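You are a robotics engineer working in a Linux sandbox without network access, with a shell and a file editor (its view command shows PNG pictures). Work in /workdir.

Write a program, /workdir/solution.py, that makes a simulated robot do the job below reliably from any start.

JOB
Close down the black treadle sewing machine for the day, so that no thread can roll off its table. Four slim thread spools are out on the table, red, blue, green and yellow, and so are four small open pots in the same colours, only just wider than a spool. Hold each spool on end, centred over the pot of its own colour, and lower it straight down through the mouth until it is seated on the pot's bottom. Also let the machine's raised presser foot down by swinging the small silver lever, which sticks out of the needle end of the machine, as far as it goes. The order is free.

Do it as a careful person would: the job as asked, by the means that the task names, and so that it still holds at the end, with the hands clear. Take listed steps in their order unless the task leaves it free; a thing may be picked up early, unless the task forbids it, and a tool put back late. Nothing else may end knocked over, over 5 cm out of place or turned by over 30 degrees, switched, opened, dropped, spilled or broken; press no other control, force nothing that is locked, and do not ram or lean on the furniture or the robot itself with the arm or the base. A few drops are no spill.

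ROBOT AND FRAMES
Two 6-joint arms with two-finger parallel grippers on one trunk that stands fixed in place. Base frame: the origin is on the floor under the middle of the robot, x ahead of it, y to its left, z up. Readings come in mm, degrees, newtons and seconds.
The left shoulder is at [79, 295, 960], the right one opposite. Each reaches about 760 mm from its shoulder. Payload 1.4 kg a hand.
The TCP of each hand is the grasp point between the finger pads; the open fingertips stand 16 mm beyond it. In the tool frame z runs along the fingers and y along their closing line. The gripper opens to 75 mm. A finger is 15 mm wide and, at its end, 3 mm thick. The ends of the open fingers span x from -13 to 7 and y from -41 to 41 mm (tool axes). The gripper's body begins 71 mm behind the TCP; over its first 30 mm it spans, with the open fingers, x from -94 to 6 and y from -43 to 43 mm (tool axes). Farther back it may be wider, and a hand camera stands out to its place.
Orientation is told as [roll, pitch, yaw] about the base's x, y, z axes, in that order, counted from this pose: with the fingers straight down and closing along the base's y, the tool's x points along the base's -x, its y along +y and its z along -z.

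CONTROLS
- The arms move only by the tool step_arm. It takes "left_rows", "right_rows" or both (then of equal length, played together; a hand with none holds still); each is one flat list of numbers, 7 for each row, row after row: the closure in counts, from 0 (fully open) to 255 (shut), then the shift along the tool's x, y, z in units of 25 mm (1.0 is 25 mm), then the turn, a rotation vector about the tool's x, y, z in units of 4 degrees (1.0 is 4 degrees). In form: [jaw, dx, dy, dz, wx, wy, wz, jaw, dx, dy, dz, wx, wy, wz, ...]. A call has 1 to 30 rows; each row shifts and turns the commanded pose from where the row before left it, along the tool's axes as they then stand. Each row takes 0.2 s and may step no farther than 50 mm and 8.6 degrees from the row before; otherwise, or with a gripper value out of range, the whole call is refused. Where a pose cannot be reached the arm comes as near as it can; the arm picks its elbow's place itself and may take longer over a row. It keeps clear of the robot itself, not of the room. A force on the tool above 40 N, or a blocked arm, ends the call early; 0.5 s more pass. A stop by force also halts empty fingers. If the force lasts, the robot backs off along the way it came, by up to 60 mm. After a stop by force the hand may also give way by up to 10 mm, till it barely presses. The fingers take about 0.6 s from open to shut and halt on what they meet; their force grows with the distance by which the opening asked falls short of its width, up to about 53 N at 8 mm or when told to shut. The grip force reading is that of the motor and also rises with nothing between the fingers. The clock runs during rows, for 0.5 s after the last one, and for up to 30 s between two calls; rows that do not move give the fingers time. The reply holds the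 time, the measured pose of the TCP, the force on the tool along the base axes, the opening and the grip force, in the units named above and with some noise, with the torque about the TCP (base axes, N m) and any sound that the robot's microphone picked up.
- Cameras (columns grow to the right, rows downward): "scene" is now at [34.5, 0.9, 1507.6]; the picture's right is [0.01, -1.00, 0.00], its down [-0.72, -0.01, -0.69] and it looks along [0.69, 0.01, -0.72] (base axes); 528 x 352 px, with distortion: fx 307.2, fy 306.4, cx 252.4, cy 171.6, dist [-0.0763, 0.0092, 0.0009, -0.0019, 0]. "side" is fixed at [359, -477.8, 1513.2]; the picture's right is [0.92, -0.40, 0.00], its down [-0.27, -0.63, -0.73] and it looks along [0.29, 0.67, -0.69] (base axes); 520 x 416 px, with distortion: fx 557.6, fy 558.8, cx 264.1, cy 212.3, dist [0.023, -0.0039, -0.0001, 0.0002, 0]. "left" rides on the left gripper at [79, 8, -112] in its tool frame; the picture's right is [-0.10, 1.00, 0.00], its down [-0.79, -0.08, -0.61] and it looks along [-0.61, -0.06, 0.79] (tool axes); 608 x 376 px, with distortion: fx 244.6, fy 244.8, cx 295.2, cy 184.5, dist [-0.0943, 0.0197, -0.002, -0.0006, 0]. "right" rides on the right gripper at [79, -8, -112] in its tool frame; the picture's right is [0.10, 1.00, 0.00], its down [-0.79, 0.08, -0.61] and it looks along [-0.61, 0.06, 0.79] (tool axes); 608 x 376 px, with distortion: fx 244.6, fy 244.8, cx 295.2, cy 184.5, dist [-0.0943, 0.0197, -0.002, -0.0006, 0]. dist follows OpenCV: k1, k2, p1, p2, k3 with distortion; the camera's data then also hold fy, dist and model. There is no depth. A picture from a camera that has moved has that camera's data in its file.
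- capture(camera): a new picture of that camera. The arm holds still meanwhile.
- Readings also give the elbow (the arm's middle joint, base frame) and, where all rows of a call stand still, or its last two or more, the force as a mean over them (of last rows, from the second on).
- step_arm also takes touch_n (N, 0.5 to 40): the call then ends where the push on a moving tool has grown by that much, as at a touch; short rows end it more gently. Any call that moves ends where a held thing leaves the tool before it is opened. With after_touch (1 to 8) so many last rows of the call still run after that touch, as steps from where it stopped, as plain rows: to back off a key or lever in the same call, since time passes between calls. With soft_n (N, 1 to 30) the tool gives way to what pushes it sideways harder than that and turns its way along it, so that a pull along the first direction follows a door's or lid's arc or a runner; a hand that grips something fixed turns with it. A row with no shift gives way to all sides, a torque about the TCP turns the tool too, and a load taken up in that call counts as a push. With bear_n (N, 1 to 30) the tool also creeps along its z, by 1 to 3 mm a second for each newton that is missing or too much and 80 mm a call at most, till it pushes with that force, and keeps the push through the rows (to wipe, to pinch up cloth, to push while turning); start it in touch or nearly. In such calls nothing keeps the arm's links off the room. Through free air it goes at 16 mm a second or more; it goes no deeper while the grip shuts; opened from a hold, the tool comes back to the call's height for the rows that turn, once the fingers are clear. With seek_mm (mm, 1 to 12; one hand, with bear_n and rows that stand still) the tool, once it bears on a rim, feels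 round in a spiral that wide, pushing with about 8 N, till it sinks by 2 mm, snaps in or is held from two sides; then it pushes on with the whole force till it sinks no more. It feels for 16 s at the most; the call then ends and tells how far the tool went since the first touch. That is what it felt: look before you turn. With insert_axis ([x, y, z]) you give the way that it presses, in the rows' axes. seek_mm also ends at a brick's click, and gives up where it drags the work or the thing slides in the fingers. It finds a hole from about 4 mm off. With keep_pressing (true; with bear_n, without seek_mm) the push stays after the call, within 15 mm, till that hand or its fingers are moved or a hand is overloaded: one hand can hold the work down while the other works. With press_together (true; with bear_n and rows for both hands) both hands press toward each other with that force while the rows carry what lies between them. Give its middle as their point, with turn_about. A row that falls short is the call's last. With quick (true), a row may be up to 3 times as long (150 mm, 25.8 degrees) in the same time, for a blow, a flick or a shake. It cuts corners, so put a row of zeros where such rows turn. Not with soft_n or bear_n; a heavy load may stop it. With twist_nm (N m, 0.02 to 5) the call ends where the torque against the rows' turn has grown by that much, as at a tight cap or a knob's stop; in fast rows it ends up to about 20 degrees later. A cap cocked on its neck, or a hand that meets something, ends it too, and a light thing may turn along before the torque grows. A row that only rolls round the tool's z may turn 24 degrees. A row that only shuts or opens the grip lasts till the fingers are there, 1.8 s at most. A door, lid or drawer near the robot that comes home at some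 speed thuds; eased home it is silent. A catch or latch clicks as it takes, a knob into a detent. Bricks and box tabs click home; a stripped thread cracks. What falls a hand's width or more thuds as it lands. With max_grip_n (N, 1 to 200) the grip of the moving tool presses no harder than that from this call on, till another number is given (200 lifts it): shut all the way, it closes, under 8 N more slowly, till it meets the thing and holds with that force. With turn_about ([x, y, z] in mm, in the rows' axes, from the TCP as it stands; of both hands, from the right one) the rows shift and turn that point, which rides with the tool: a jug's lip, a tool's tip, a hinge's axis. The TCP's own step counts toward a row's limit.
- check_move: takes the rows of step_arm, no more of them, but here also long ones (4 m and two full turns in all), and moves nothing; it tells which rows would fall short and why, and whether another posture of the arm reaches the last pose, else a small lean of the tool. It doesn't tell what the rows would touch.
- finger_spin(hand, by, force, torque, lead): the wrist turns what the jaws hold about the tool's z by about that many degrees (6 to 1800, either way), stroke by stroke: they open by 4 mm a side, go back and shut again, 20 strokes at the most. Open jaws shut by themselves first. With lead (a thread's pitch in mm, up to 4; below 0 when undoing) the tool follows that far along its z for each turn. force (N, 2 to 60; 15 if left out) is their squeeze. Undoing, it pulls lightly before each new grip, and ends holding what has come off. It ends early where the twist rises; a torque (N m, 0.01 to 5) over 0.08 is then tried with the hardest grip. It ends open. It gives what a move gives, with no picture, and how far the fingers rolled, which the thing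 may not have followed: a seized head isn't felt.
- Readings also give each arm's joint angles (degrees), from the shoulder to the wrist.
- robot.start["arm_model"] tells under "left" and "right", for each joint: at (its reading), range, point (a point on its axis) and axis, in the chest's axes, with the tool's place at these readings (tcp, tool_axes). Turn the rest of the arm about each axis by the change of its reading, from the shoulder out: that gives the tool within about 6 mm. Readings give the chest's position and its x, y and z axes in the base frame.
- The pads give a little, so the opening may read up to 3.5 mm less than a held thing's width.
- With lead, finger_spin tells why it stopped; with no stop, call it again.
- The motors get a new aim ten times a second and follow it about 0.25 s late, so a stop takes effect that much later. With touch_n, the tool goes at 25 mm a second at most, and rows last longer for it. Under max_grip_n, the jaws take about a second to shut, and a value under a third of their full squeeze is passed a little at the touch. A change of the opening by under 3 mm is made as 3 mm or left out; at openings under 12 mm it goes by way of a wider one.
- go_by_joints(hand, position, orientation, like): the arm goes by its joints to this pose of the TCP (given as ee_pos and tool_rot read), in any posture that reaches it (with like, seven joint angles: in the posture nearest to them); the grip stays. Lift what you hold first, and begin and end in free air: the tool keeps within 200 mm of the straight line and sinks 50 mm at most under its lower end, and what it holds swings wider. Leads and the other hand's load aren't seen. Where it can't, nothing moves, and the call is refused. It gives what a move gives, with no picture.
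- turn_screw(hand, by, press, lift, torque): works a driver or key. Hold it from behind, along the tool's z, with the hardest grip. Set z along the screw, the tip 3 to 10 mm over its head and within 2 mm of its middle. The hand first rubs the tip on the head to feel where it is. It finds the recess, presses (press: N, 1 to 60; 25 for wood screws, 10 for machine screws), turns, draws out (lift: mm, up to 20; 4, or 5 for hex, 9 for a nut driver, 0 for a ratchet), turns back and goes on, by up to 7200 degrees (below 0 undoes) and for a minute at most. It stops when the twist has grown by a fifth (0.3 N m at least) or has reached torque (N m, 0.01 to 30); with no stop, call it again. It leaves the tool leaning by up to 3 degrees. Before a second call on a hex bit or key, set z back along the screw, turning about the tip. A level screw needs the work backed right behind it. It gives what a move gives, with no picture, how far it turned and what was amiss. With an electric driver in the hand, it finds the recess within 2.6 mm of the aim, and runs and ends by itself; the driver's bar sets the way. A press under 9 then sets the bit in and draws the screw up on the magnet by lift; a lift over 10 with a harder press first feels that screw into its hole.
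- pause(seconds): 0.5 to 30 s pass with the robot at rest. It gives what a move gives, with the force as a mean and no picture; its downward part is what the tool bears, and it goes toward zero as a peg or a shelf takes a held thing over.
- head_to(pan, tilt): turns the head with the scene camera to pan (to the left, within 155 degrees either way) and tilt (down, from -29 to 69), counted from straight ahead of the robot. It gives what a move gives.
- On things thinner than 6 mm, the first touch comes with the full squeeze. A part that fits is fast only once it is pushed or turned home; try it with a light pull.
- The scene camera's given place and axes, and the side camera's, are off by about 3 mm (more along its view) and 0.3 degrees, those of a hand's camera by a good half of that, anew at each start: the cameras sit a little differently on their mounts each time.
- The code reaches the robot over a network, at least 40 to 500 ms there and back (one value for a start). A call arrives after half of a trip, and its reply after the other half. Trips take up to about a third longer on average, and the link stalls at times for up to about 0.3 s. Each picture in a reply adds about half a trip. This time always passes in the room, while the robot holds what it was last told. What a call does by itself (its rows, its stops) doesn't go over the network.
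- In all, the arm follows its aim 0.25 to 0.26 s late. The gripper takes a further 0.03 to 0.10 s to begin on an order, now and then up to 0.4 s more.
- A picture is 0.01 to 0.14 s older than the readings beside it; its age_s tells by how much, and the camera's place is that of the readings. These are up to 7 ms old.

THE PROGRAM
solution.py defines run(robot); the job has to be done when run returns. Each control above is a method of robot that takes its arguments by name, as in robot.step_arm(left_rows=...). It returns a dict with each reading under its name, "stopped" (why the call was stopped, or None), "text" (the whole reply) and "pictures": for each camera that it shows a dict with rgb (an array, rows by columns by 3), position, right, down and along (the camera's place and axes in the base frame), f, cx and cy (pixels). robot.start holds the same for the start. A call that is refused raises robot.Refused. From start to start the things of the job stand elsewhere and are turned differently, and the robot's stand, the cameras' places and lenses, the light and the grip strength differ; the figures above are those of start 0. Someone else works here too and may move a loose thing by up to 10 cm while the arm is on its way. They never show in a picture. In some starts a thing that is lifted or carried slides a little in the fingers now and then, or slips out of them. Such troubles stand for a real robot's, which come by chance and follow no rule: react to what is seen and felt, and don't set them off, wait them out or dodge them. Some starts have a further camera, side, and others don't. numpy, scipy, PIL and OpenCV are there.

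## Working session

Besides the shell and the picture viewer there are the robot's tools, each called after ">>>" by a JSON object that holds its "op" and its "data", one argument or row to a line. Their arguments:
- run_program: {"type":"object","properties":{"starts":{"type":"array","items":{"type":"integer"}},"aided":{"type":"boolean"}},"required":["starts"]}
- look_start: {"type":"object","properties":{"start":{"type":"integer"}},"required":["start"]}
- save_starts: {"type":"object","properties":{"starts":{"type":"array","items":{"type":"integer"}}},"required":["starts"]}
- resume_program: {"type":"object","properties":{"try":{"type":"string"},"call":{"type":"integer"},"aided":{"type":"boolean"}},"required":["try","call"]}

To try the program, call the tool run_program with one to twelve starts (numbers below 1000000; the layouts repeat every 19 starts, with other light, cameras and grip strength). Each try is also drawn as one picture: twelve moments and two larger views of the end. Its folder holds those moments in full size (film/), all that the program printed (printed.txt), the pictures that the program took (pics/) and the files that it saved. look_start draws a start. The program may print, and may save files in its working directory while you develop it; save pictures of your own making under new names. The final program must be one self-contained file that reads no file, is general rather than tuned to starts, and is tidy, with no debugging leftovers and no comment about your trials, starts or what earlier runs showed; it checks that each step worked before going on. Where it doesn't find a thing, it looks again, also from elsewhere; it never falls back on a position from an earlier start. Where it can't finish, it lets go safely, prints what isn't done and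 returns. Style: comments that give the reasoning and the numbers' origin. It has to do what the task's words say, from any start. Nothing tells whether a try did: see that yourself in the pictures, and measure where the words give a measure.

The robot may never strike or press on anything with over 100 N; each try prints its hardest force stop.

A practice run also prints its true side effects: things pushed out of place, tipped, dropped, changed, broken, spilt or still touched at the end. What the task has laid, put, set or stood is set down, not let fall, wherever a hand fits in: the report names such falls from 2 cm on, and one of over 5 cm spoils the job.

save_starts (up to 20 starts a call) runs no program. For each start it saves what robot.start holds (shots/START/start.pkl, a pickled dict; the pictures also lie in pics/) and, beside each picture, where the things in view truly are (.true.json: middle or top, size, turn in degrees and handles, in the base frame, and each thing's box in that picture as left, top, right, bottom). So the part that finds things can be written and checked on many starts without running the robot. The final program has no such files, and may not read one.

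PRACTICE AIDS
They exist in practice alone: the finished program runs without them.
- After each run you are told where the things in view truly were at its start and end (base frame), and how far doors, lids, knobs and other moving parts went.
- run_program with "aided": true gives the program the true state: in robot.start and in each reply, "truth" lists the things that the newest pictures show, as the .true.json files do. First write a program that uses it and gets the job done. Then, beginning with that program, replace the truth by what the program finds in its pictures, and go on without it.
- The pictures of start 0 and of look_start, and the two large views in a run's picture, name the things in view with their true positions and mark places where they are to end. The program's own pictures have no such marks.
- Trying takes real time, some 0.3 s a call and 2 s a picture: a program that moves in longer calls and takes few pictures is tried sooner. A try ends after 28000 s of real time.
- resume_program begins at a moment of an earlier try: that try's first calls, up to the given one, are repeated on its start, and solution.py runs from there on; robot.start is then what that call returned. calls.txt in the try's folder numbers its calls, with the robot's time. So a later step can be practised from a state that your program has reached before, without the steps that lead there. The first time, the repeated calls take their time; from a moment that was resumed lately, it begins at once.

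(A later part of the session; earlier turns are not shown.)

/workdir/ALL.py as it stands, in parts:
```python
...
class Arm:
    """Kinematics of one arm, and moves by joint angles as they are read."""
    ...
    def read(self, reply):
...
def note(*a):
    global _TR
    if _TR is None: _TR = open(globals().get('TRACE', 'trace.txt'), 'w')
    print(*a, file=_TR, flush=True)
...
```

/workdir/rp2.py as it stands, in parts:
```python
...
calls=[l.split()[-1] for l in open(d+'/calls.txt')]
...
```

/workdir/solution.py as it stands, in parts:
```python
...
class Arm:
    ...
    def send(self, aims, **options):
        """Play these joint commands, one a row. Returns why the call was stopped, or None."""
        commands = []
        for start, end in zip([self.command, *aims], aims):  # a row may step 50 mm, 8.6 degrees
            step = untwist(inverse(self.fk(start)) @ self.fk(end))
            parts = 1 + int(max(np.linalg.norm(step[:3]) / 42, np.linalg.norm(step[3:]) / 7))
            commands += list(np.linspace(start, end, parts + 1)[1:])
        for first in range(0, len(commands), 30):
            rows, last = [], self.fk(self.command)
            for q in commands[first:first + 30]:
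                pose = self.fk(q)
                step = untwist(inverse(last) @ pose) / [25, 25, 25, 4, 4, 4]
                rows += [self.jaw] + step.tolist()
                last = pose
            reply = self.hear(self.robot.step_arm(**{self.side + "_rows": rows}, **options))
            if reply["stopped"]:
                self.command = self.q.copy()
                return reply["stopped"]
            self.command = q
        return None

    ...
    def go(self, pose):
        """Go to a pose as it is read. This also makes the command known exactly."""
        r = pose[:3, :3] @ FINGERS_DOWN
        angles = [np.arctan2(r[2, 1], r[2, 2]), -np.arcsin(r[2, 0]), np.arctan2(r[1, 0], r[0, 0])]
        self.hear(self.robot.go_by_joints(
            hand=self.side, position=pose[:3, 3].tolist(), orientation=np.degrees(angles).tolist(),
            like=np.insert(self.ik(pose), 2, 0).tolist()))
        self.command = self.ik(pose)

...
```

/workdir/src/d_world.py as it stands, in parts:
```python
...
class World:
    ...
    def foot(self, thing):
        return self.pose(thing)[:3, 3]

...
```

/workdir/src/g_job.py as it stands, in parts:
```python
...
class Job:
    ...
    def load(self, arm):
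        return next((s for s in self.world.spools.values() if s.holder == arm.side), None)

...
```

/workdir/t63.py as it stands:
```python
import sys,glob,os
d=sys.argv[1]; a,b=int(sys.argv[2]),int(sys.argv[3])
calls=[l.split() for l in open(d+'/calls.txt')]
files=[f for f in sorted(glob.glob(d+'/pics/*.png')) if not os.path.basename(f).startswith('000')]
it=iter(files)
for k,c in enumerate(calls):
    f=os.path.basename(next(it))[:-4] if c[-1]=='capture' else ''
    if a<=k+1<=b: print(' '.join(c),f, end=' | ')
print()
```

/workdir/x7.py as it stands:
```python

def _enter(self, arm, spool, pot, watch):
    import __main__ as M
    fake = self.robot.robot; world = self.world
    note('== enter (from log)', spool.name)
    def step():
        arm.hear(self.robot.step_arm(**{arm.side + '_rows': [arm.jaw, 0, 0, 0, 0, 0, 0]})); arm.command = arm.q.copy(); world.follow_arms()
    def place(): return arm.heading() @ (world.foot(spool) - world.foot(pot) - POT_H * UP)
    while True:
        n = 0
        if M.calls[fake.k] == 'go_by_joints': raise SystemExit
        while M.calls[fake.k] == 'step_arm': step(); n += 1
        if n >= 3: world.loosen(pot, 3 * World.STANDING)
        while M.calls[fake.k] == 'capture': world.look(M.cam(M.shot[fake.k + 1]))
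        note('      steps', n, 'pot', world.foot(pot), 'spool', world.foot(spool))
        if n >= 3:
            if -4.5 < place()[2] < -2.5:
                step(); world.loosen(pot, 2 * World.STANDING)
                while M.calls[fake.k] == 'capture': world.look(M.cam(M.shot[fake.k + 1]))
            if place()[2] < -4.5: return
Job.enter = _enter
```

>>> {"op": "run_program", "data": {
  "starts": [682693,909100,575253,987555,104229,594601,120763,9103,269786,883206,981210,72162]
}}

```text
start 682693: the program ran to its end; ended at 455 s after 248 calls; force stops 0; side effects: none; picture: runs/046_start682693/film.png
truly, at the start (base frame, mm): thread spool middle [539.0, 93.0, 788.0], turned 163.0 degrees; bead pot middle [479.0, 65.0, 779.0], turned -138.0 degrees; thread spool middle [629.0, -3.0, 788.0], turned 48.0 degrees; bead pot middle [547.0, -46.0, 779.0], turned 37.0 degrees; thread spool middle [677.0, -56.0, 788.0], turned -70.0 degrees; bead pot middle [630.0, -99.0, 779.0], turned -53.0 degrees; thread spool middle [709.0, -88.0, 788.0], turned 144.0 degrees; bead pot middle [682.0, -179.0, 779.0], turned 156.0 degrees; treadle machine foot lever middle [722.0, 88.0, 847.0], turned to 50.0 degrees (shut 0.0, open 50.0); red sash middle [289.0, 241.0, 727.0], its own corners [[211.0, 238.0, 605.0], [327.0, 120.0, 761.0], [421.0, 188.0, 762.0], [294.0, 315.0, 627.0]], 54% lying open; tied bundle middle [471.0, 355.0, 798.0], turned -45.0 degrees
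truly, at the end (base frame, mm): thread spool middle [474.0, 64.0, 792.0], turned 158.0 degrees; bead pot middle [474.0, 64.0, 779.0], turned -140.0 degrees; thread spool middle [539.0, -50.0, 792.0], turned 48.0 degrees; bead pot middle [539.0, -50.0, 779.0], turned 42.0 degrees; thread spool middle [624.0, -100.0, 792.0], turned -84.0 degrees; bead pot middle [623.0, -101.0, 779.0], turned -58.0 degrees; thread spool middle [676.0, -180.0, 792.0], turned 132.0 degrees; bead pot middle [676.0, -180.0, 779.0], turned 160.0 degrees; treadle machine foot lever middle [717.0, 83.0, 885.0], turned to 0.0 degrees (shut 0.0, open 50.0); tied bundle middle [471.0, 355.0, 798.0], turned -45.0 degrees; red sash middle [289.0, 241.0, 727.0], its own corners [[211.0, 238.0, 605.0], [327.0, 120.0, 761.0], [421.0, 188.0, 762.0], [294.0, 315.0, 627.0]], 54% lying open
truly, parts that move: treadle machine foot lever turns from 0 (shut) to 50 (open) degrees: 50 at the start, 0 to 50 on the way, 0 at the end; treadle machine needle bar slides from 0 (shut) to 28 (open) mm: 0 at the start, 0 to 0 on the way, 0 at the end; treadle machine presser foot slides from 0 (shut) to 12 (open) mm: 11.5 at the start, 0 to 11.5 on the way, 0 at the end; treadle machine stitch dial turns from 0 (shut) to 140 (open) degrees: 0 at the start, 0 to 0 on the way, 0 at the end

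start 909100: the program ran to its end; ended at 701 s after 318 calls; force stops 0; side effects: none; picture: runs/046_start909100/film.png
truly, at the start (base frame, mm): thread spool middle [507.0, 148.0, 788.0], turned 174.0 degrees; bead pot middle [438.0, 156.0, 779.0], turned 176.0 degrees; thread spool middle [571.0, 113.0, 788.0], turned -75.0 degrees; bead pot middle [528.0, 62.0, 779.0], turned -123.0 degrees; thread spool middle [619.0, 83.0, 788.0], turned 163.0 degrees; bead pot middle [591.0, 40.0, 779.0], turned 25.0 degrees; thread spool middle [687.0, -21.0, 788.0], turned -158.0 degrees; bead pot middle [680.0, -107.0, 779.0], turned 95.0 degrees; treadle machine foot lever middle [687.0, 194.0, 847.0], turned to 50.0 degrees (shut 0.0, open 50.0); red sash middle [254.0, 347.0, 727.0], its own corners [[176.0, 344.0, 605.0], [292.0, 226.0, 761.0], [386.0, 294.0, 762.0], [258.0, 421.0, 627.0]], 54% lying open; tied bundle middle [436.0, 461.0, 798.0], turned -45.0 degrees; treadle machine needle bar middle [718.0, 173.0, 881.0], slid to 0.0 (shut 0.0, open 28.0); rag ball middle [709.0, 328.0, 799.0], turned -45.0 degrees
truly, at the end (base frame, mm): thread spool middle [441.0, 157.0, 792.0], turned 171.0 degrees; bead pot middle [440.0, 157.0, 779.0], turned 173.0 degrees; thread spool middle [524.0, 63.0, 792.0], turned -85.0 degrees; bead pot middle [524.0, 64.0, 779.0], turned -122.0 degrees; thread spool middle [587.0, 35.0, 792.0], turned -170.0 degrees; bead pot middle [586.0, 35.0, 779.0], turned 23.0 degrees; thread spool middle [669.0, -110.0, 792.0], turned -164.0 degrees; bead pot middle [669.0, -110.0, 779.0], turned 100.0 degrees; treadle machine foot lever middle [681.0, 189.0, 885.0], turned to 0.0 degrees (shut 0.0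, open 50.0); tied bundle middle [436.0, 461.0, 798.0], turned -45.0 degrees; red sash middle [254.0, 347.0, 727.0], its own corners [[176.0, 344.0, 605.0], [292.0, 226.0, 761.0], [386.0, 294.0, 762.0], [258.0, 421.0, 627.0]], 54% lying open
truly, parts that move: treadle machine foot lever turns from 0 (shut) to 50 (open) degrees: 50 at the start, -0 to 50 on the way, 0 at the end; treadle machine needle bar slides from 0 (shut) to 28 (open) mm: 0 at the start, 0 to 0 on the way, 0 at the end; treadle machine presser foot slides from 0 (shut) to 12 (open) mm: 11.5 at the start, 0 to 11.5 on the way, 0 at the end; treadle machine stitch dial turns from 0 (shut) to 140 (open) degrees: 0 at the start, 0 to 0 on the way, 0 at the end
the lever has slipped out of the fingers
the lever has slipped out of the fingers
the machine is not seen where it was
Not done: the presser foot is not down.

start 575253: the program ran to its end; ended at 415 s after 251 calls; force stops 0; side effects: none; picture: runs/046_start575253/film.png
truly, at the start (base frame, mm): thread spool middle [506.0, 192.0, 788.0], turned 74.0 degrees; bead pot middle [458.0, 120.0, 779.0], turned 101.0 degrees; thread spool middle [569.0, 93.0, 788.0], turned 26.0 degrees; bead pot middle [508.0, 81.0, 779.0], turned 94.0 degrees; thread spool middle [622.0, 57.0, 788.0], turned -45.0 degrees; bead pot middle [593.0, 16.0, 779.0], turned -9.0 degrees; thread spool middle [693.0, -114.0, 788.0], turned -167.0 degrees; bead pot middle [653.0, -70.0, 779.0], turned -68.0 degrees; treadle machine foot lever middle [686.0, 194.0, 847.0], turned to 50.0 degrees (shut 0.0, open 50.0); tied bundle middle [436.0, 461.0, 798.0], turned -45.0 degrees; red sash middle [254.0, 347.0, 727.0], its own corners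 [[176.0, 344.0, 605.0], [292.0, 226.0, 761.0], [386.0, 294.0, 762.0], [258.0, 421.0, 627.0]], 54% lying open; pattern box middle [618.0, 519.0, 812.0], turned -45.0 degrees
truly, at the end (base frame, mm): thread spool middle [453.0, 124.0, 792.0], turned 67.0 degrees; bead pot middle [453.0, 124.0, 779.0], turned 99.0 degrees; thread spool middle [501.0, 83.0, 792.0], turned 19.0 degrees; bead pot middle [500.0, 83.0, 779.0], turned 92.0 degrees; thread spool middle [586.0, 21.0, 792.0], turned -74.0 degrees; bead pot middle [585.0, 21.0, 779.0], turned -5.0 degrees; thread spool middle [644.0, -73.0, 792.0], turned -137.0 degrees; bead pot middle [644.0, -74.0, 779.0], turned -71.0 degrees; treadle machine foot lever middle [681.0, 189.0, 885.0], turned to 0.0 degrees (shut 0.0, open 50.0); tied bundle middle [436.0, 461.0, 798.0], turned -45.0 degrees; red sash middle [254.0, 347.0, 727.0], its own corners [[176.0, 344.0, 605.0], [292.0, 226.0, 761.0], [386.0, 294.0, 762.0], [258.0, 421.0, 627.0]], 54% lying open; pattern box middle [618.0, 519.0, 812.0], turned -45.0 degrees
truly, parts that move: treadle machine foot lever turns from 0 (shut) to 50 (open) degrees: 50 at the start, -0 to 50 on the way, 0 at the end; treadle machine needle bar slides from 0 (shut) to 28 (open) mm: 0 at the start, 0 to 0 on the way, 0 at the end; treadle machine presser foot slides from 0 (shut) to 12 (open) mm: 11.5 at the start, 0 to 11.5 on the way, 0 at the end; treadle machine stitch dial turns from 0 (shut) to 140 (open) degrees: 0 at the start, 0 to 0 on the way, 0 at the end

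start 987555: the program ran to its end; ended at 465 s after 263 calls; force stops 0; side effects: none; picture: runs/046_start987555/film.png
truly, at the start (base frame, mm): thread spool middle [474.0, 135.0, 788.0], turned -116.0 degrees; bead pot middle [457.0, 65.0, 779.0], turned -48.0 degrees; thread spool middle [587.0, 38.0, 788.0], turned -69.0 degrees; bead pot middle [496.0, 2.0, 779.0], turned -45.0 degrees; thread spool middle [608.0, -22.0, 788.0], turned -140.0 degrees; bead pot middle [540.0, -35.0, 779.0], turned 72.0 degrees; thread spool middle [690.0, -109.0, 788.0], turned 52.0 degrees; bead pot middle [642.0, -134.0, 779.0], turned -80.0 degrees; treadle machine foot lever middle [687.0, 124.0, 847.0], turned to 50.0 degrees (shut 0.0, open 50.0); red sash middle [254.0, 277.0, 727.0], its own corners [[176.0, 273.0, 605.0], [292.0, 156.0, 761.0], [386.0, 224.0, 762.0], [258.0, 350.0, 627.0]], 54% lying open; tied bundle middle [436.0, 390.0, 798.0], turned -45.0 degrees
truly, at the end (base frame, mm): thread spool middle [459.0, 67.0, 792.0], turned -124.0 degrees; bead pot middle [459.0, 67.0, 779.0], turned -53.0 degrees; thread spool middle [490.0, 6.0, 792.0], turned -75.0 degrees; bead pot middle [490.0, 7.0, 779.0], turned -38.0 degrees; thread spool middle [537.0, -38.0, 792.0], turned -156.0 degrees; bead pot middle [537.0, -38.0, 779.0], turned 69.0 degrees; thread spool middle [638.0, -133.0, 792.0], turned 62.0 degrees; bead pot middle [638.0, -134.0, 779.0], turned -78.0 degrees; treadle machine foot lever middle [681.0, 118.0, 885.0], turned to 0.0 degrees (shut 0.0, open 50.0); tied bundle middle [436.0, 390.0, 798.0], turned -45.0 degrees; red sash middle [254.0, 277.0, 727.0], its own corners [[176.0, 273.0, 605.0], [292.0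, 156.0, 761.0], [386.0, 224.0, 762.0], [258.0, 350.0, 627.0]], 54% lying open; pattern box middle [618.0, 449.0, 812.0], turned -45.0 degrees
truly, parts that move: treadle machine foot lever turns from 0 (shut) to 50 (open) degrees: 50 at the start, -0 to 50 on the way, 0 at the end; treadle machine needle bar slides from 0 (shut) to 28 (open) mm: 0 at the start, 0 to 0 on the way, 0 at the end; treadle machine presser foot slides from 0 (shut) to 12 (open) mm: 11.5 at the start, 0 to 11.5 on the way, 0 at the end; treadle machine stitch dial turns from 0 (shut) to 140 (open) degrees: 0 at the start, 0 to 0 on the way, 0 at the end

start 104229: the program ran to its end; ended at 401 s after 241 calls; force stops 0; side effects: none; picture: runs/046_start104229/film.png
truly, at the start (base frame, mm): thread spool middle [480.0, 179.0, 788.0], turned 78.0 degrees; bead pot middle [442.0, 134.0, 779.0], turned -119.0 degrees; thread spool middle [537.0, 130.0, 788.0], turned 97.0 degrees; bead pot middle [477.0, 72.0, 779.0], turned -53.0 degrees; thread spool middle [602.0, 36.0, 788.0], turned -52.0 degrees; bead pot middle [535.0, 19.0, 779.0], turned -98.0 degrees; thread spool middle [648.0, 14.0, 788.0], turned -116.0 degrees; bead pot middle [620.0, -85.0, 779.0], turned 15.0 degrees; treadle machine foot lever middle [686.0, 194.0, 847.0], turned to 50.0 degrees (shut 0.0, open 50.0); red sash middle [254.0, 347.0, 727.0], its own corners [[176.0, 344.0, 605.0], [292.0, 226.0, 761.0], [386.0, 294.0, 762.0], [258.0, 421.0, 627.0]], 54% lying open; tied bundle middle [436.0, 461.0, 798.0], turned -45.0 degrees; treadle machine needle bar middle [718.0, 173.0, 881.0], slid to 0.0 (shut 0.0, open 28.0)
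truly, at the end (base frame, mm): thread spool middle [436.0, 136.0, 792.0], turned 58.0 degrees; bead pot middle [436.0, 136.0, 779.0], turned -117.0 degrees; thread spool middle [471.0, 75.0, 792.0], turned 79.0 degrees; bead pot middle [471.0, 75.0, 779.0], turned -54.0 degrees; thread spool middle [531.0, 20.0, 792.0], turned -58.0 degrees; bead pot middle [531.0, 20.0, 779.0], turned -101.0 degrees; thread spool middle [613.0, -87.0, 792.0], turned -123.0 degrees; bead pot middle [613.0, -88.0, 779.0], turned 20.0 degrees; treadle machine foot lever middle [681.0, 189.0, 885.0], turned to 0.0 degrees (shut 0.0, open 50.0); tied bundle middle [436.0, 461.0, 798.0], turned -45.0 degrees; red sash middle [254.0, 347.0, 727.0], its own corners [[176.0, 344.0, 605.0], [292.0, 226.0, 761.0], [386.0, 294.0, 762.0], [258.0, 421.0, 627.0]], 54% lying open
truly, parts that move: treadle machine foot lever turns from 0 (shut) to 50 (open) degrees: 50 at the start, -0 to 50 on the way, 0 at the end; treadle machine needle bar slides from 0 (shut) to 28 (open) mm: 0 at the start, 0 to 0 on the way, 0 at the end; treadle machine presser foot slides from 0 (shut) to 12 (open) mm: 11.5 at the start, 0 to 11.5 on the way, 0 at the end; treadle machine stitch dial turns from 0 (shut) to 140 (open) degrees: 0 at the start, 0 to 0 on the way, 0 at the end

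start 594601: the program ran to its end; ended at 473 s after 251 calls; force stops 0; side effects: none; picture: runs/046_start594601/film.png
truly, at the start (base frame, mm): thread spool middle [556.0, 45.0, 788.0], turned -152.0 degrees; bead pot middle [492.0, 8.0, 779.0], turned -75.0 degrees; thread spool middle [594.0, 14.0, 788.0], turned -45.0 degrees; bead pot middle [544.0, -54.0, 779.0], turned -26.0 degrees; thread spool middle [667.0, -30.0, 788.0], turned -142.0 degrees; bead pot middle [611.0, -79.0, 779.0], turned -28.0 degrees; thread spool middle [696.0, -133.0, 788.0], turned 16.0 degrees; bead pot middle [688.0, -211.0, 779.0], turned -50.0 degrees; treadle machine foot lever middle [722.0, 88.0, 847.0], turned to 50.0 degrees (shut 0.0, open 50.0); red sash middle [289.0, 241.0, 727.0], its own corners [[211.0, 238.0, 605.0], [327.0, 120.0, 761.0], [421.0, 188.0, 762.0], [294.0, 315.0, 627.0]], 54% lying open; tied bundle middle [472.0, 355.0, 798.0], turned -45.0 degrees
truly, at the end (base frame, mm): thread spool middle [485.0, 11.0, 792.0], turned -155.0 degrees; bead pot middle [485.0, 11.0, 779.0], turned -77.0 degrees; thread spool middle [536.0, -52.0, 792.0], turned -48.0 degrees; bead pot middle [537.0, -51.0, 779.0], turned -23.0 degrees; thread spool middle [603.0, -82.0, 792.0], turned -151.0 degrees; bead pot middle [602.0, -83.0, 779.0], turned -22.0 degrees; thread spool middle [683.0, -211.0, 792.0], turned 8.0 degrees; bead pot middle [683.0, -211.0, 779.0], turned -45.0 degrees; treadle machine foot lever middle [717.0, 83.0, 885.0], turned to 0.0 degrees (shut 0.0, open 50.0); tied bundle middle [472.0, 355.0, 798.0], turned -45.0 degrees; red sash middle [289.0, 241.0, 727.0], its own corners [[211.0, 238.0, 605.0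], [327.0, 120.0, 761.0], [421.0, 188.0, 762.0], [294.0, 315.0, 627.0]], 54% lying open
truly, parts that move: treadle machine foot lever turns from 0 (shut) to 50 (open) degrees: 50 at the start, -0 to 50 on the way, 0 at the end; treadle machine needle bar slides from 0 (shut) to 28 (open) mm: 0 at the start, 0 to 0 on the way, 0 at the end; treadle machine presser foot slides from 0 (shut) to 12 (open) mm: 11.5 at the start, 0 to 11.5 on the way, 0 at the end; treadle machine stitch dial turns from 0 (shut) to 140 (open) degrees: 0 at the start, 0 to 0 on the way, 0 at the end

start 120763: the program ran to its end; ended at 413 s after 235 calls; force stops 0; side effects: none; picture: runs/046_start120763/film.png
truly, at the start (base frame, mm): thread spool middle [495.0, 113.0, 788.0], turned -45.0 degrees; bead pot middle [457.0, 64.0, 779.0], turned -136.0 degrees; thread spool middle [536.0, 76.0, 788.0], turned -51.0 degrees; bead pot middle [479.0, -11.0, 779.0], turned -43.0 degrees; thread spool middle [647.0, -29.0, 788.0], turned 106.0 degrees; bead pot middle [584.0, -55.0, 779.0], turned -10.0 degrees; thread spool middle [718.0, -115.0, 788.0], turned 180.0 degrees; bead pot middle [651.0, -142.0, 779.0], turned 51.0 degrees; treadle machine foot lever middle [687.0, 123.0, 847.0], turned to 50.0 degrees (shut 0.0, open 50.0); red sash middle [254.0, 276.0, 727.0], its own corners [[176.0, 273.0, 605.0], [292.0, 155.0, 761.0], [386.0, 223.0, 762.0], [258.0, 350.0, 627.0]], 54% lying open; tied bundle middle [436.0, 390.0, 798.0], turned -45.0 degrees; treadle machine needle bar middle [718.0, 102.0, 881.0], slid to 0.0 (shut 0.0, open 28.0)
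truly, at the end (base frame, mm): thread spool middle [454.0, 65.0, 792.0], turned -52.0 degrees; bead pot middle [454.0, 65.0, 779.0], turned -139.0 degrees; thread spool middle [475.0, -10.0, 792.0], turned -64.0 degrees; bead pot middle [474.0, -10.0, 779.0], turned -37.0 degrees; thread spool middle [577.0, -57.0, 792.0], turned 88.0 degrees; bead pot middle [577.0, -57.0, 779.0], turned -11.0 degrees; thread spool middle [645.0, -144.0, 792.0], turned 178.0 degrees; bead pot middle [644.0, -144.0, 779.0], turned 48.0 degrees; treadle machine foot lever middle [681.0, 118.0, 885.0], turned to 0.0 degrees (shut 0.0, open 50.0); tied bundle middle [436.0, 390.0, 798.0], turned -45.0 degrees; red sash middle [254.0, 276.0, 727.0], its own corners [[176.0, 273.0, 605.0], [292.0, 155.0, 761.0], [386.0, 223.0, 762.0], [258.0, 350.0, 627.0]], 54% lying open; pattern box middle [618.0, 448.0, 812.0], turned -45.0 degrees
truly, parts that move: treadle machine foot lever turns from 0 (shut) to 50 (open) degrees: 50 at the start, -0 to 50 on the way, 0 at the end; treadle machine needle bar slides from 0 (shut) to 28 (open) mm: 0 at the start, 0 to 0 on the way, 0 at the end; treadle machine presser foot slides from 0 (shut) to 12 (open) mm: 11.5 at the start, 0 to 11.5 on the way, 0 at the end; treadle machine stitch dial turns from 0 (shut) to 140 (open) degrees: 0 at the start, 0 to 0 on the way, 0 at the end

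start 9103: the program ran to its end; ended at 420 s after 257 calls; force stops 0; side effects: none; picture: runs/046_start9103/film.png
truly, at the start (base frame, mm): thread spool middle [490.0, 193.0, 788.0], turned -165.0 degrees; bead pot middle [463.0, 117.0, 779.0], turned -174.0 degrees; thread spool middle [559.0, 140.0, 788.0], turned 7.0 degrees; bead pot middle [495.0, 57.0, 779.0], turned -45.0 degrees; thread spool middle [639.0, 33.0, 788.0], turned 30.0 degrees; bead pot middle [579.0, 8.0, 779.0], turned 42.0 degrees; thread spool middle [665.0, -61.0, 788.0], turned 41.0 degrees; bead pot middle [721.0, -83.0, 779.0], turned 156.0 degrees; treadle machine foot lever middle [687.0, 194.0, 847.0], turned to 50.0 degrees (shut 0.0, open 50.0); tied bundle middle [436.0, 461.0, 798.0], turned -45.0 degrees; red sash middle [254.0, 347.0, 727.0], its own corners [[176.0, 344.0, 605.0], [292.0, 226.0, 761.0], [386.0, 294.0, 762.0], [258.0, 421.0, 627.0]], 54% lying open; pattern box middle [618.0, 519.0, 812.0], turned -45.0 degrees
truly, at the end (base frame, mm): thread spool middle [457.0, 121.0, 792.0], turned -174.0 degrees; bead pot middle [457.0, 121.0, 779.0], turned -171.0 degrees; thread spool middle [491.0, 60.0, 792.0], turned -4.0 degrees; bead pot middle [491.0, 60.0, 779.0], turned -40.0 degrees; thread spool middle [574.0, 13.0, 792.0], turned 32.0 degrees; bead pot middle [573.0, 14.0, 779.0], turned 45.0 degrees; thread spool middle [684.0, -12.0, 792.0], turned 46.0 degrees; bead pot middle [684.0, -12.0, 779.0], turned 154.0 degrees; treadle machine foot lever middle [681.0, 189.0, 885.0], turned to 0.0 degrees (shut 0.0, open 50.0); tied bundle middle [436.0, 461.0, 798.0], turned -45.0 degrees; red sash middle [254.0, 347.0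, 727.0], its own corners [[176.0, 344.0, 605.0], [292.0, 226.0, 761.0], [386.0, 294.0, 762.0], [258.0, 421.0, 627.0]], 54% lying open
truly, parts that move: treadle machine foot lever turns from 0 (shut) to 50 (open) degrees: 50 at the start, -0 to 50 on the way, 0 at the end; treadle machine needle bar slides from 0 (shut) to 28 (open) mm: 0 at the start, 0 to 0 on the way, 0 at the end; treadle machine presser foot slides from 0 (shut) to 12 (open) mm: 11.5 at the start, 0 to 11.5 on the way, 0 at the end; treadle machine stitch dial turns from 0 (shut) to 140 (open) degrees: 0 at the start, 0 to 0 on the way, 0 at the end

start 269786: the program ran to its end; ended at 412 s after 250 calls; force stops 0; side effects: none; picture: runs/046_start269786/film.png
truly, at the start (base frame, mm): thread spool middle [457.0, 185.0, 788.0], turned 90.0 degrees; bead pot middle [410.0, 133.0, 779.0], turned -87.0 degrees; thread spool middle [576.0, 124.0, 788.0], turned 33.0 degrees; bead pot middle [516.0, 93.0, 779.0], turned -47.0 degrees; thread spool middle [626.0, 42.0, 788.0], turned 11.0 degrees; bead pot middle [553.0, 35.0, 779.0], turned -94.0 degrees; thread spool middle [667.0, -33.0, 788.0], turned -87.0 degrees; bead pot middle [677.0, -107.0, 779.0], turned 148.0 degrees; treadle machine foot lever middle [687.0, 194.0, 847.0], turned to 50.0 degrees (shut 0.0, open 50.0); red sash middle [254.0, 347.0, 727.0], its own corners [[176.0, 344.0, 605.0], [292.0, 226.0, 761.0], [386.0, 294.0, 762.0], [258.0, 421.0, 627.0]], 54% lying open; tied bundle middle [436.0, 461.0, 798.0], turned -45.0 degrees; treadle machine needle bar middle [718.0, 173.0, 881.0], slid to 0.0 (shut 0.0, open 28.0); rag ball middle [709.0, 328.0, 799.0], turned -45.0 degrees
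truly, at the end (base frame, mm): thread spool middle [407.0, 135.0, 792.0], turned 81.0 degrees; bead pot middle [407.0, 136.0, 779.0], turned -81.0 degrees; thread spool middle [513.0, 95.0, 792.0], turned 24.0 degrees; bead pot middle [512.0, 95.0, 779.0], turned -54.0 degrees; thread spool middle [547.0, 39.0, 792.0], turned 18.0 degrees; bead pot middle [547.0, 39.0, 779.0], turned -100.0 degrees; thread spool middle [669.0, -112.0, 792.0], turned -94.0 degrees; bead pot middle [669.0, -113.0, 779.0], turned 148.0 degrees; treadle machine foot lever middle [681.0, 189.0, 885.0], turned to 0.0 degrees (shut 0.0, open 50.0); tied bundle middle [436.0, 461.0, 798.0], turned -45.0 degrees; red sash middle [254.0, 347.0, 727.0], its own corners [[176.0, 344.0, 605.0], [292.0, 226.0, 761.0], [386.0, 294.0, 762.0], [258.0, 421.0, 627.0]], 54% lying open; pattern box middle [618.0, 519.0, 812.0], turned -45.0 degrees
truly, parts that move: treadle machine foot lever turns from 0 (shut) to 50 (open) degrees: 50 at the start, -0 to 50 on the way, 0 at the end; treadle machine needle bar slides from 0 (shut) to 28 (open) mm: 0 at the start, 0 to 0 on the way, 0 at the end; treadle machine presser foot slides from 0 (shut) to 12 (open) mm: 11.5 at the start, 0 to 11.5 on the way, 0 at the end; treadle machine stitch dial turns from 0 (shut) to 140 (open) degrees: 0 at the start, 0 to 0 on the way, 0 at the end

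start 883206: the program ran to its end; ended at 460 s after 257 calls; force stops 0; side effects: none; picture: runs/046_start883206/film.png
truly, at the start (base frame, mm): thread spool middle [499.0, 105.0, 788.0], turned 46.0 degrees; bead pot middle [507.0, 50.0, 779.0], turned 121.0 degrees; thread spool middle [581.0, 2.0, 788.0], turned 135.0 degrees; bead pot middle [505.0, -15.0, 779.0], turned -58.0 degrees; thread spool middle [574.0, -121.0, 788.0], turned -44.0 degrees; bead pot middle [489.0, -83.0, 779.0], turned -10.0 degrees; thread spool middle [564.0, -199.0, 788.0], turned 49.0 degrees; bead pot middle [476.0, -211.0, 779.0], turned 18.0 degrees; treadle machine foot lever middle [723.0, -48.0, 847.0], turned to 50.0 degrees (shut 0.0, open 50.0); thread cop middle [509.0, -368.0, 921.0], turned -90.0 degrees; thread cop middle [510.0, -363.0, 876.0], turned -90.0 degrees; thread cop middle [554.0, -346.0, 921.0], turned -90.0 degrees; thread cop middle [511.0, -359.0, 831.0], turned -90.0 degrees; thread cop middle [558.0, -348.0, 876.0], turned -90.0 degrees; tall plastic jar middle [538.0, -370.0, 887.0], turned -90.0 degrees; thread cop middle [551.0, -396.0, 921.0], turned -90.0 degrees
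truly, at the end (base frame, mm): thread spool middle [501.0, 51.0, 792.0], turned 77.0 degrees; bead pot middle [500.0, 52.0, 779.0], turned 118.0 degrees; thread spool middle [503.0, -18.0, 792.0], turned 141.0 degrees; bead pot middle [502.0, -18.0, 779.0], turned -58.0 degrees; thread spool middle [482.0, -81.0, 792.0], turned -40.0 degrees; bead pot middle [482.0, -82.0, 779.0], turned -10.0 degrees; thread spool middle [468.0, -210.0, 792.0], turned 48.0 degrees; bead pot middle [468.0, -211.0, 779.0], turned 19.0 degrees; treadle machine foot lever middle [715.0, -48.0, 885.0], turned to 0.0 degrees (shut 0.0, open 50.0); thread cop middle [509.0, -368.0, 921.0], turned -90.0 degrees; thread cop middle [510.0, -363.0, 876.0], turned -90.0 degrees; thread cop middle [554.0, -346.0, 921.0], turned -90.0 degrees; thread cop middle [551.0, -396.0, 921.0], turned -90.0 degrees; thread cop middle [511.0, -359.0, 831.0], turned -90.0 degrees; tall plastic jar middle [538.0, -370.0, 887.0], turned -90.0 degrees; thread cop middle [546.0, -397.0, 876.0], turned -90.0 degrees
truly, parts that move: treadle machine foot lever turns from 0 (shut) to 50 (open) degrees: 50 at the start, -0 to 50 on the way, 0 at the end; treadle machine needle bar slides from 0 (shut) to 28 (open) mm: 0 at the start, 0 to 0 on the way, 0 at the end; treadle machine presser foot slides from 0 (shut) to 12 (open) mm: 11.5 at the start, 0 to 11.5 on the way, 0 at the end; treadle machine stitch dial turns from 0 (shut) to 140 (open) degrees: 0 at the start, 0 to 0 on the way, 0 at the end

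start 981210: the program ran to its end; ended at 466 s after 239 calls; force stops 0; side effects: none; picture: runs/046_start981210/film.png
truly, at the start (base frame, mm): thread spool middle [592.0, 94.0, 788.0], turned -15.0 degrees; bead pot middle [513.0, 110.0, 779.0], turned -142.0 degrees; thread spool middle [585.0, 18.0, 788.0], turned -13.0 degrees; bead pot middle [476.0, 15.0, 779.0], turned 2.0 degrees; thread spool middle [587.0, -124.0, 788.0], turned 40.0 degrees; bead pot middle [510.0, -87.0, 779.0], turned -99.0 degrees; thread spool middle [550.0, -223.0, 788.0], turned -145.0 degrees; bead pot middle [494.0, -205.0, 779.0], turned -67.0 degrees; treadle machine foot lever middle [723.0, -48.0, 847.0], turned to 50.0 degrees (shut 0.0, open 50.0); thread cop middle [509.0, -368.0, 921.0], turned -90.0 degrees; thread cop middle [510.0, -363.0, 876.0], turned -90.0 degrees; thread cop middle [554.0, -346.0, 921.0], turned -90.0 degrees; thread cop middle [511.0, -359.0, 831.0], turned -90.0 degrees; thread cop middle [558.0, -348.0, 876.0], turned -90.0 degrees; tall plastic jar middle [538.0, -370.0, 887.0], turned -90.0 degrees; thread cop middle [551.0, -396.0, 921.0], turned -90.0 degrees
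truly, at the end (base frame, mm): thread spool middle [504.0, 112.0, 792.0], turned -12.0 degrees; bead pot middle [503.0, 113.0, 779.0], turned -145.0 degrees; thread spool middle [474.0, 16.0, 792.0], turned -19.0 degrees; bead pot middle [474.0, 17.0, 779.0], turned 1.0 degrees; thread spool middle [502.0, -88.0, 792.0], turned 46.0 degrees; bead pot middle [502.0, -89.0, 779.0], turned -96.0 degrees; thread spool middle [486.0, -203.0, 792.0], turned -142.0 degrees; bead pot middle [486.0, -203.0, 779.0], turned -64.0 degrees; treadle machine foot lever middle [715.0, -48.0, 885.0], turned to 0.0 degrees (shut 0.0, open 50.0); thread cop middle [509.0, -368.0, 921.0], turned -90.0 degrees; thread cop middle [510.0, -363.0, 876.0], turned -90.0 degrees; thread cop middle [554.0, -346.0, 921.0], turned -90.0 degrees; thread cop middle [551.0, -396.0, 921.0], turned -90.0 degrees; thread cop middle [511.0, -359.0, 831.0], turned -90.0 degrees; tall plastic jar middle [538.0, -370.0, 887.0], turned -90.0 degrees; thread cop middle [546.0, -397.0, 876.0], turned -90.0 degrees
truly, parts that move: treadle machine foot lever turns from 0 (shut) to 50 (open) degrees: 50 at the start, -0 to 50 on the way, 0 at the end; treadle machine needle bar slides from 0 (shut) to 28 (open) mm: 0 at the start, 0 to 0 on the way, 0 at the end; treadle machine presser foot slides from 0 (shut) to 12 (open) mm: 11.5 at the start, 0 to 11.5 on the way, 0 at the end; treadle machine stitch dial turns from 0 (shut) to 140 (open) degrees: 0 at the start, 0 to 0 on the way, 0 at the end

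start 72162: the program ran to its end; ended at 393 s after 246 calls; force stops 0; side effects: none; picture: runs/046_start72162/film.png
truly, at the start (base frame, mm): thread spool middle [457.0, 155.0, 788.0], turned -41.0 degrees; bead pot middle [434.0, 107.0, 779.0], turned -101.0 degrees; thread spool middle [509.0, 122.0, 788.0], turned -67.0 degrees; bead pot middle [484.0, 57.0, 779.0], turned 20.0 degrees; thread spool middle [601.0, 78.0, 788.0], turned 122.0 degrees; bead pot middle [569.0, 5.0, 779.0], turned -110.0 degrees; thread spool middle [655.0, -121.0, 788.0], turned -65.0 degrees; bead pot middle [731.0, -64.0, 779.0], turned -143.0 degrees; treadle machine foot lever middle [687.0, 194.0, 847.0], turned to 50.0 degrees (shut 0.0, open 50.0); red sash middle [254.0, 347.0, 727.0], its own corners [[176.0, 344.0, 605.0], [292.0, 226.0, 761.0], [386.0, 294.0, 762.0], [258.0, 421.0, 627.0]], 54% lying open; tied bundle middle [436.0, 461.0, 798.0], turned -45.0 degrees; treadle machine needle bar middle [718.0, 173.0, 881.0], slid to 0.0 (shut 0.0, open 28.0); rag ball middle [709.0, 328.0, 799.0], turned -45.0 degrees
truly, at the end (base frame, mm): thread spool middle [431.0, 110.0, 792.0], turned -91.0 degrees; bead pot middle [430.0, 110.0, 779.0], turned -102.0 degrees; thread spool middle [477.0, 60.0, 792.0], turned -87.0 degrees; bead pot middle [476.0, 60.0, 779.0], turned 24.0 degrees; thread spool middle [561.0, 10.0, 792.0], turned 114.0 degrees; bead pot middle [560.0, 10.0, 779.0], turned -113.0 degrees; thread spool middle [720.0, -68.0, 792.0], turned -63.0 degrees; bead pot middle [719.0, -69.0, 779.0], turned -137.0 degrees; treadle machine foot lever middle [681.0, 189.0, 885.0], turned to 0.0 degrees (shut 0.0, open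 50.0); tied bundle middle [436.0, 461.0, 798.0], turned -45.0 degrees; red sash middle [254.0, 347.0, 727.0], its own corners [[176.0, 344.0, 605.0], [292.0, 226.0, 761.0], [386.0, 294.0, 762.0], [258.0, 421.0, 627.0]], 54% lying open; pattern box middle [618.0, 519.0, 812.0], turned -45.0 degrees
truly, parts that move: treadle machine foot lever turns from 0 (shut) to 50 (open) degrees: 50 at the start, -0 to 50 on the way, 0 at the end; treadle machine needle bar slides from 0 (shut) to 28 (open) mm: 0 at the start, 0 to 0 on the way, 0 at the end; treadle machine presser foot slides from 0 (shut) to 12 (open) mm: 11.5 at the start, 0 to 11.5 on the way, 0 at the end; treadle machine stitch dial turns from 0 (shut) to 140 (open) degrees: 0 at the start, 0 to 0 on the way, 0 at the end
```

```bash
cd /workdir && cmp solution.py final_v6.py && echo same; python3 t63.py runs/046_start909100 195 318 | sed 's/ s / /g; s/step_arm/st/g; s/go_by_joints/go/g; s/capture/c/g'; sed -n '/^def paddle/,/^def eased/p' solution.py
```

```text
same
195 398.1 c 232_left | 196 401.7 st  | 197 404.5 st  | 198 407.2 st  | 199 407.6 c 237_right | 200 408.4 c 238_left | 201 413.3 st  | 202 413.8 c 240_right | 203 414.7 c 241_left | 204 418.4 st  | 205 418.9 c 243_right | 206 419.7 c 244_left | 207 421.8 st  | 208 422.2 c 246_right | 209 426.0 st  | 210 426.5 c 249_right | 211 427.3 c 250_left | 212 430.4 go  | 213 437.4 st  | 214 441.5 st  | 215 443.6 st  | 216 444.9 go  | 217 449.8 st  | 218 450.3 c 258_left | 219 453.0 go  | 220 460.0 st  | 221 464.0 st  | 222 468.0 st  | 223 468.5 c 263_left | 224 470.3 st  | 225 473.4 st  | 226 473.9 c 266_left | 227 477.3 st  | 228 477.8 c 269_left | 229 481.8 st  | 230 482.2 c 271_left | 231 486.2 st  | 232 486.6 c 273_left | 233 490.6 st  | 234 491.2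 c 275_left | 235 495.1 st  | 236 495.6 c 277_left | 237 499.8 st  | 238 500.3 c 280_left | 239 504.2 st  | 240 504.7 c 282_left | 241 508.6 st  | 242 509.1 c 284_left | 243 511.2 st  | 244 517.0 st  | 245 518.8 st  | 246 520.3 st  | 247 521.4 go  | 248 528.5 st  | 249 531.8 st  | 250 533.3 head_to  | 251 533.7 c 294_scene | 252 534.4 c 295_scene | 253 538.0 st  | 254 539.2 go  | 255 546.1 st  | 256 547.3 st  | 257 547.7 c 300_left | 258 550.2 go  | 259 557.2 st  | 260 563.7 st  | 261 567.5 st  | 262 568.0 c 306_left | 263 569.8 st  | 264 572.9 st  | 265 573.4 c 309_left | 266 576.9 st  | 267 577.3 c 311_left | 268 581.4 st  | 269 581.8 c 313_left | 270 585.8 st  | 271 586.4 c 315_left | 272 590.4 st  | 273 591.0 c 317_left | 274 595.0 st  | 275 595.5 c 320_left | 276 599.5 st  | 277 600.0 c 322_left | 278 604.0 st  | 279 604.4 c 324_left | 280 606.8 st  | 281 607.2 c 326_left | 282 609.2 st  | 283 615.4 st  | 284 617.1 st  | 285 618.7 st  | 286 619.8 go  | 287 626.8 st  | 288 630.2 st  | 289 631.7 head_to  | 290 632.1 c 336_scene | 291 632.9 c 337_scene | 292 636.8 st  | 293 638.1 go  | 294 645.0 st  | 295 646.3 st  | 296 646.7 c 342_left | 297 649.3 go  | 298 656.4 st  | 299 663.1 st  | 300 666.9 st  | 301 667.4 c 348_left | 302 668.0 c 349_scene | 303 668.7 c 350_left | 304 670.5 st  | 305 676.4 st  | 306 678.1 st  | 307 679.6 st  | 308 680.8 go  | 309 687.8 st  | 310 691.5 st  | 311 693.0 head_to  | 312 693.4 c 359_scene | 313 694.1 c 360_scene | 314 696.1 st  | 315 697.7 st  | 316 699.3 head_to  | 317 699.7 c 364_scene | 318 700.4 c 365_scene | 
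def paddle(world, angle):
    """Pose of the paddle's middle when the lever is swung down by this angle."""
    return world.pose(world.machine) @ frame(PIVOT, turn([angle, 0, 0])) @ frame(PADDLE)


def pinching(world, angle, slant, *pitches):
    """Pose of the TCP that holds the paddle by its long edges. The closing line may slant across
    the paddle, which lets the hand come from the side. About that line the paddle pivots between
    the pads, from the first pitch, with the foot raised, to the last, with it down."""
    middle = paddle(world, angle)
    pitch = np.interp(angle, (0, LEVER_SWING), (pitches[-1], pitches[0]))
    axes = middle[:3, :3] @ turn([0, slant, 0]) @ hand_axes(90, pitch)
    # The pads end 13 mm beyond the TCP, and a slant sets the paddle's far edge 4 mm back.
    return frame(apply(middle, np.array([-1, -3, 0])) - 4 * axes[:, 2], axes)


def drawn_back(pose, distance=70):
    """Back and up in the plane of the pads, which lifts the camera over the pots."""
    return pose @ frame(distance * np.array([-0.6, 0, -0.8]))


def lever_stance(world, arms):
    """The arm, and the slant and pitches, with the most reach and room for swinging the lever."""
    def cost(arm, pose):
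        poses = [drawn_back(pose, distance) for distance in (0, 35, 70)]
        slack = min(arm.slack(world.joints_for(arm, p)) for p in poses)
        if slack < 0:
            return np.inf
        points = np.vstack([apply(p, hull(arm, LEVER_OPEN)) for p in poses])
        return (crowding(min(thing_gap(world, points, t) for t in world.things))
                + want(fixed_gap(world, points, MACHINE_BOXES[:-1]), 5, 1.5)
                + want(points[:, 2].min(), TABLE + 14, 4) + want(slack, 16, 6))

    pitches, ways = np.arange(-10, 90, 3), [(100, None, None)]
    pivoting = ((pitches[:, None] - pitches) / 35) ** 2  # the pads' friction resists it
    for arm, slant in itertools.product(arms, range(-48, 25, 4)):
        raised, down = ([cost(arm, pinching(world, angle, slant, p)) for p in pitches]
                        for angle in (LEVER_SWING, 0))
        costs = np.add.outer(raised, down) + pivoting + (slant / 30) ** 2
        best = np.unravel_index(costs.argmin(), costs.shape)
        ways.append((costs[best], arm, (slant, *pitches[list(best)])))
    _, arm, stance = min(ways, key=lambda way: way[0])
    if arm is None:
        raise Trouble("no hand has the reach and the room for the lever")
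    return arm, stance


def eased(rows):
```

>>> {"op": "save_starts", "data": {
  "starts": [909100]
}}

```text
shots/909100: start.pkl, pics/000_scene.true.json, pics/000_right.true.json, pics/000_left.true.json, pics/000_side.true.json
```

```bash
cd /workdir && python3 - <<'E'
from PIL import Image, ImageDraw
d='runs/046_start909100/pics/'
ns=['269_left','277_left','282_left','284_left','306_left','311_left','324_left','326_left','342_left','348_left']
M=Image.new('RGB',(365*5,290*2))
for k,n in enumerate(ns):
    im=Image.open(d+n+'.png').convert('RGB'); im=im.crop((70,0,540,376)).resize((365,290),Image.LANCZOS)
    ImageDraw.Draw(im).text((4,4),n,fill=(255,0,0)); M.paste(im,((k%5)*365,(k//5)*290))
M.save('v/m5.png')
E
python3 - <<'E'
import json,numpy as np
d='/workdir/runs/046_start909100/pics/'
for n in ['266','269','271','273','275','277','280','282','284','306','309','311','313','315','317','320','322','324','326','348']:
    j=json.load(open(d+n+'_left.json')); print(n,np.round(j['position'],1),np.round(j['along'],2))
E
```

```text
266 [533.5 181.1 815. ] [1.   0.05 0.04]
269 [533.8 181.2 815.1] [1.   0.05 0.04]
271 [529.  172.1 851.6] [ 0.99  0.08 -0.1 ]
273 [529.7 167.9 888.5] [ 0.96  0.1  -0.25]
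275 [536.5 168.  928.4] [ 0.91  0.11 -0.39]
277 [551.9 177.3 964.5] [ 0.83  0.07 -0.55]
280 [552.7 179.  965. ] [ 0.83  0.06 -0.55]
282 [552.3 179.7 965.5] [ 0.83  0.06 -0.55]
284 [559.8 184.  983.7] [ 0.87  0.05 -0.5 ]
306 [544.6 192.5 969.4] [ 0.87  0.08 -0.49]
309 [548.4 172.  953.1] [ 0.87  0.08 -0.49]
311 [548.5 172.  952.9] [ 0.86  0.08 -0.5 ]
313 [553.2 178.3 962.7] [ 0.84  0.07 -0.54]
315 [555.4 180.9 966.4] [ 0.83  0.06 -0.56]
317 [556.5 182.6 967.5] [ 0.82  0.05 -0.56]
320 [554.8 183.  966.4] [ 0.83  0.05 -0.56]
322 [553.9 181.8 967.7] [ 0.82  0.05 -0.56]
324 [553.5 182.4 967.9] [ 0.83  0.05 -0.56]
326 [566.5 186.4 995.8] [ 0.89  0.04 -0.45]
348 [556.4  82.1 874.2] [0.68 0.72 0.17]
```

View /workdir/v/m5.png

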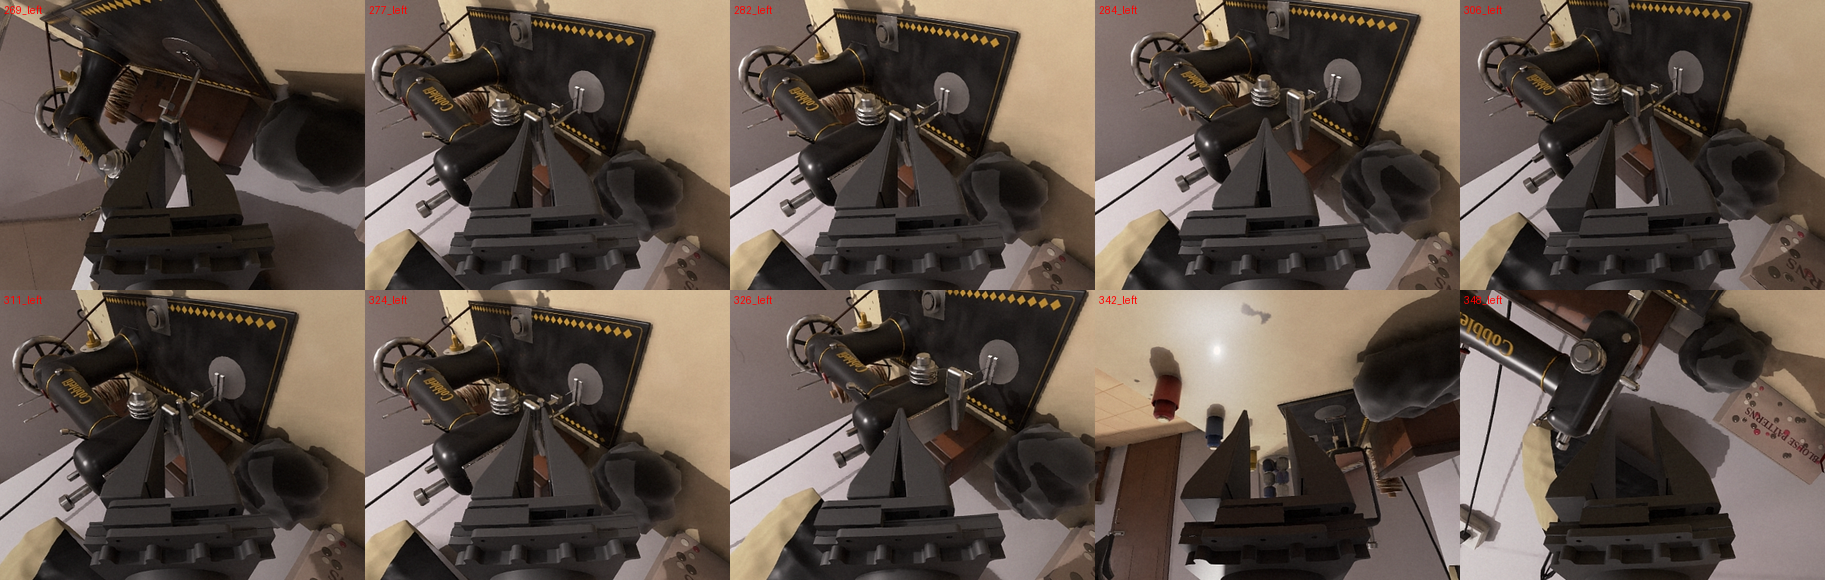

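```bash
cd /workdir && cat > x19.py <<'E'

exec(open('x7.py').read())
_hear = Arm.hear
def _h(self, reply):
    import __main__ as M
    fake = self.robot.robot; reply = dict(reply)
    if fake.k in (241, 280): reply['left_grip_width'] = 0.0
    if fake.k == 235: reply['heard'] = 'click'
    return _hear(self, reply)
Arm.hear = _h
_str = Arm.straining
def _s(self, q, force):
    if np.linalg.norm(force) > 1.3: note('   PULL %.1f' % np.linalg.norm(force), 'lever', JOB.lever, self.sounds)
    return _str(self, q, force)
Arm.straining = _s
_ls = lever_stance
def lever_stance(world, arms):
    r = _ls(world, arms); note('   STANCE', r[0].side, r[1], 'lever', JOB.lever, 'M', world.foot(world.machine)); return r
E
TRACE=r_tmp.txt timeout 550 python3 rp2.py runs/046_start909100 shots/909100/start.pkl "" x19.py 2>&1 | tail -5; awk '/== lower_foot/,0' r_tmp.txt | grep "PULL\|STANCE\|==\|TROUBLE" | cut -c1-140 | head -60; tail -3 r_tmp.txt | cut -c1-200
echo; for d in runs/046_*; do python3 - $d <<'E'
import sys
c=[l.split()[-1] for l in open(sys.argv[1]+'/calls.txt')]
print(sys.argv[1][-11:], 'calls', len(c), end='; ')
E
done
```

```text
the lever has slipped out of the fingers
the lever has slipped out of the fingers
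the machine is not seen where it was
Not done: the presser foot is not down.
== lower_foot
   STANCE left (-48, np.int64(-1), np.int64(8)) lever 50.0 M [728.6 197.9 760. ]
   STANCE left (-48, np.int64(-1), np.int64(8)) lever 50.0 M [728.7 197.8 760. ]
== grip_lever left (-48, np.int64(-1), np.int64(8))
== swing_lever left (-48, np.int64(-1), np.int64(8))
   PULL 3.5 lever 50.0 
   PULL 3.5 lever 37.0 
   PULL 3.5 lever 24.0 
   PULL 3.5 lever 8.5 
   PULL 3.5 lever -1.0 click
   PULL 5.0 lever -1.0 click
   PULL 6.5 lever -1.0 click
TROUBLE in swing_lever the lever has slipped out of the fingers
TROUBLE in lower_foot the lever has slipped out of the fingers
== clear_hands
== survey
== lower_foot
   STANCE left (-48, np.int64(-1), np.int64(8)) lever -1.0 M [730.4 197.  760. ]
   STANCE left (-48, np.int64(-1), np.int64(8)) lever -1.0 M [730.5 196.9 760. ]
== grip_lever left (-48, np.int64(-1), np.int64(8))
== swing_lever left (-48, np.int64(-1), np.int64(8))
   PULL 3.5 lever 0.0 
   PULL 5.0 lever -2.0 
   PULL 6.5 lever -2.0 
   PULL 8.0 lever -2.0 
   PULL 9.5 lever -1.5 
   PULL 11.0 lever -1.5 
   PULL 12.5 lever -1.5 
TROUBLE in swing_lever the lever has slipped out of the fingers
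TROUBLE in lower_foot the lever has slipped out of the fingers
== clear_hands
== survey
== lower_foot
   STANCE left (-36, np.int64(11), np.int64(65)) lever -1.5 M [731.9 196.5 760. ]
   STANCE left (-36, np.int64(11), np.int64(65)) lever -1.5 M [731.9 196.4 760. ]
== grip_lever left (-36, np.int64(11), np.int64(65))
TROUBLE in grip_lever the machine is not seen where it was
TROUBLE in lower_foot the machine is not seen where it was
== clear_hands
== survey
== clear_hands
== survey
318 LOOK scene M78/80 0.0s
   est rs[458.2 147.  763.5] bs[536.6  51.3 763.6] gs[597.2  19.4 764.5] ys[ 673.3 -126.3  763.7] rp[457.7 146.7 760. ] bp[536.3  51.5 760. ] gp[597.   19.2 760. ] yp[ 673.  -126.1  760. ] M [731.9 19
WALL 35 cpu 45 {'step_arm': (146, 0), 'go_by_joints': (28, 0), 'head_to': (5, 0), 'capture': (139, 2)}

start104229 calls 241; start120763 calls 235; start269786 calls 250; start575253 calls 251; start594601 calls 251; start682693 calls 248; _start72162 calls 246; start883206 calls 257; start909100 calls 318; 6_start9103 calls 257; start981210 calls 239; start987555 calls 263; 
```

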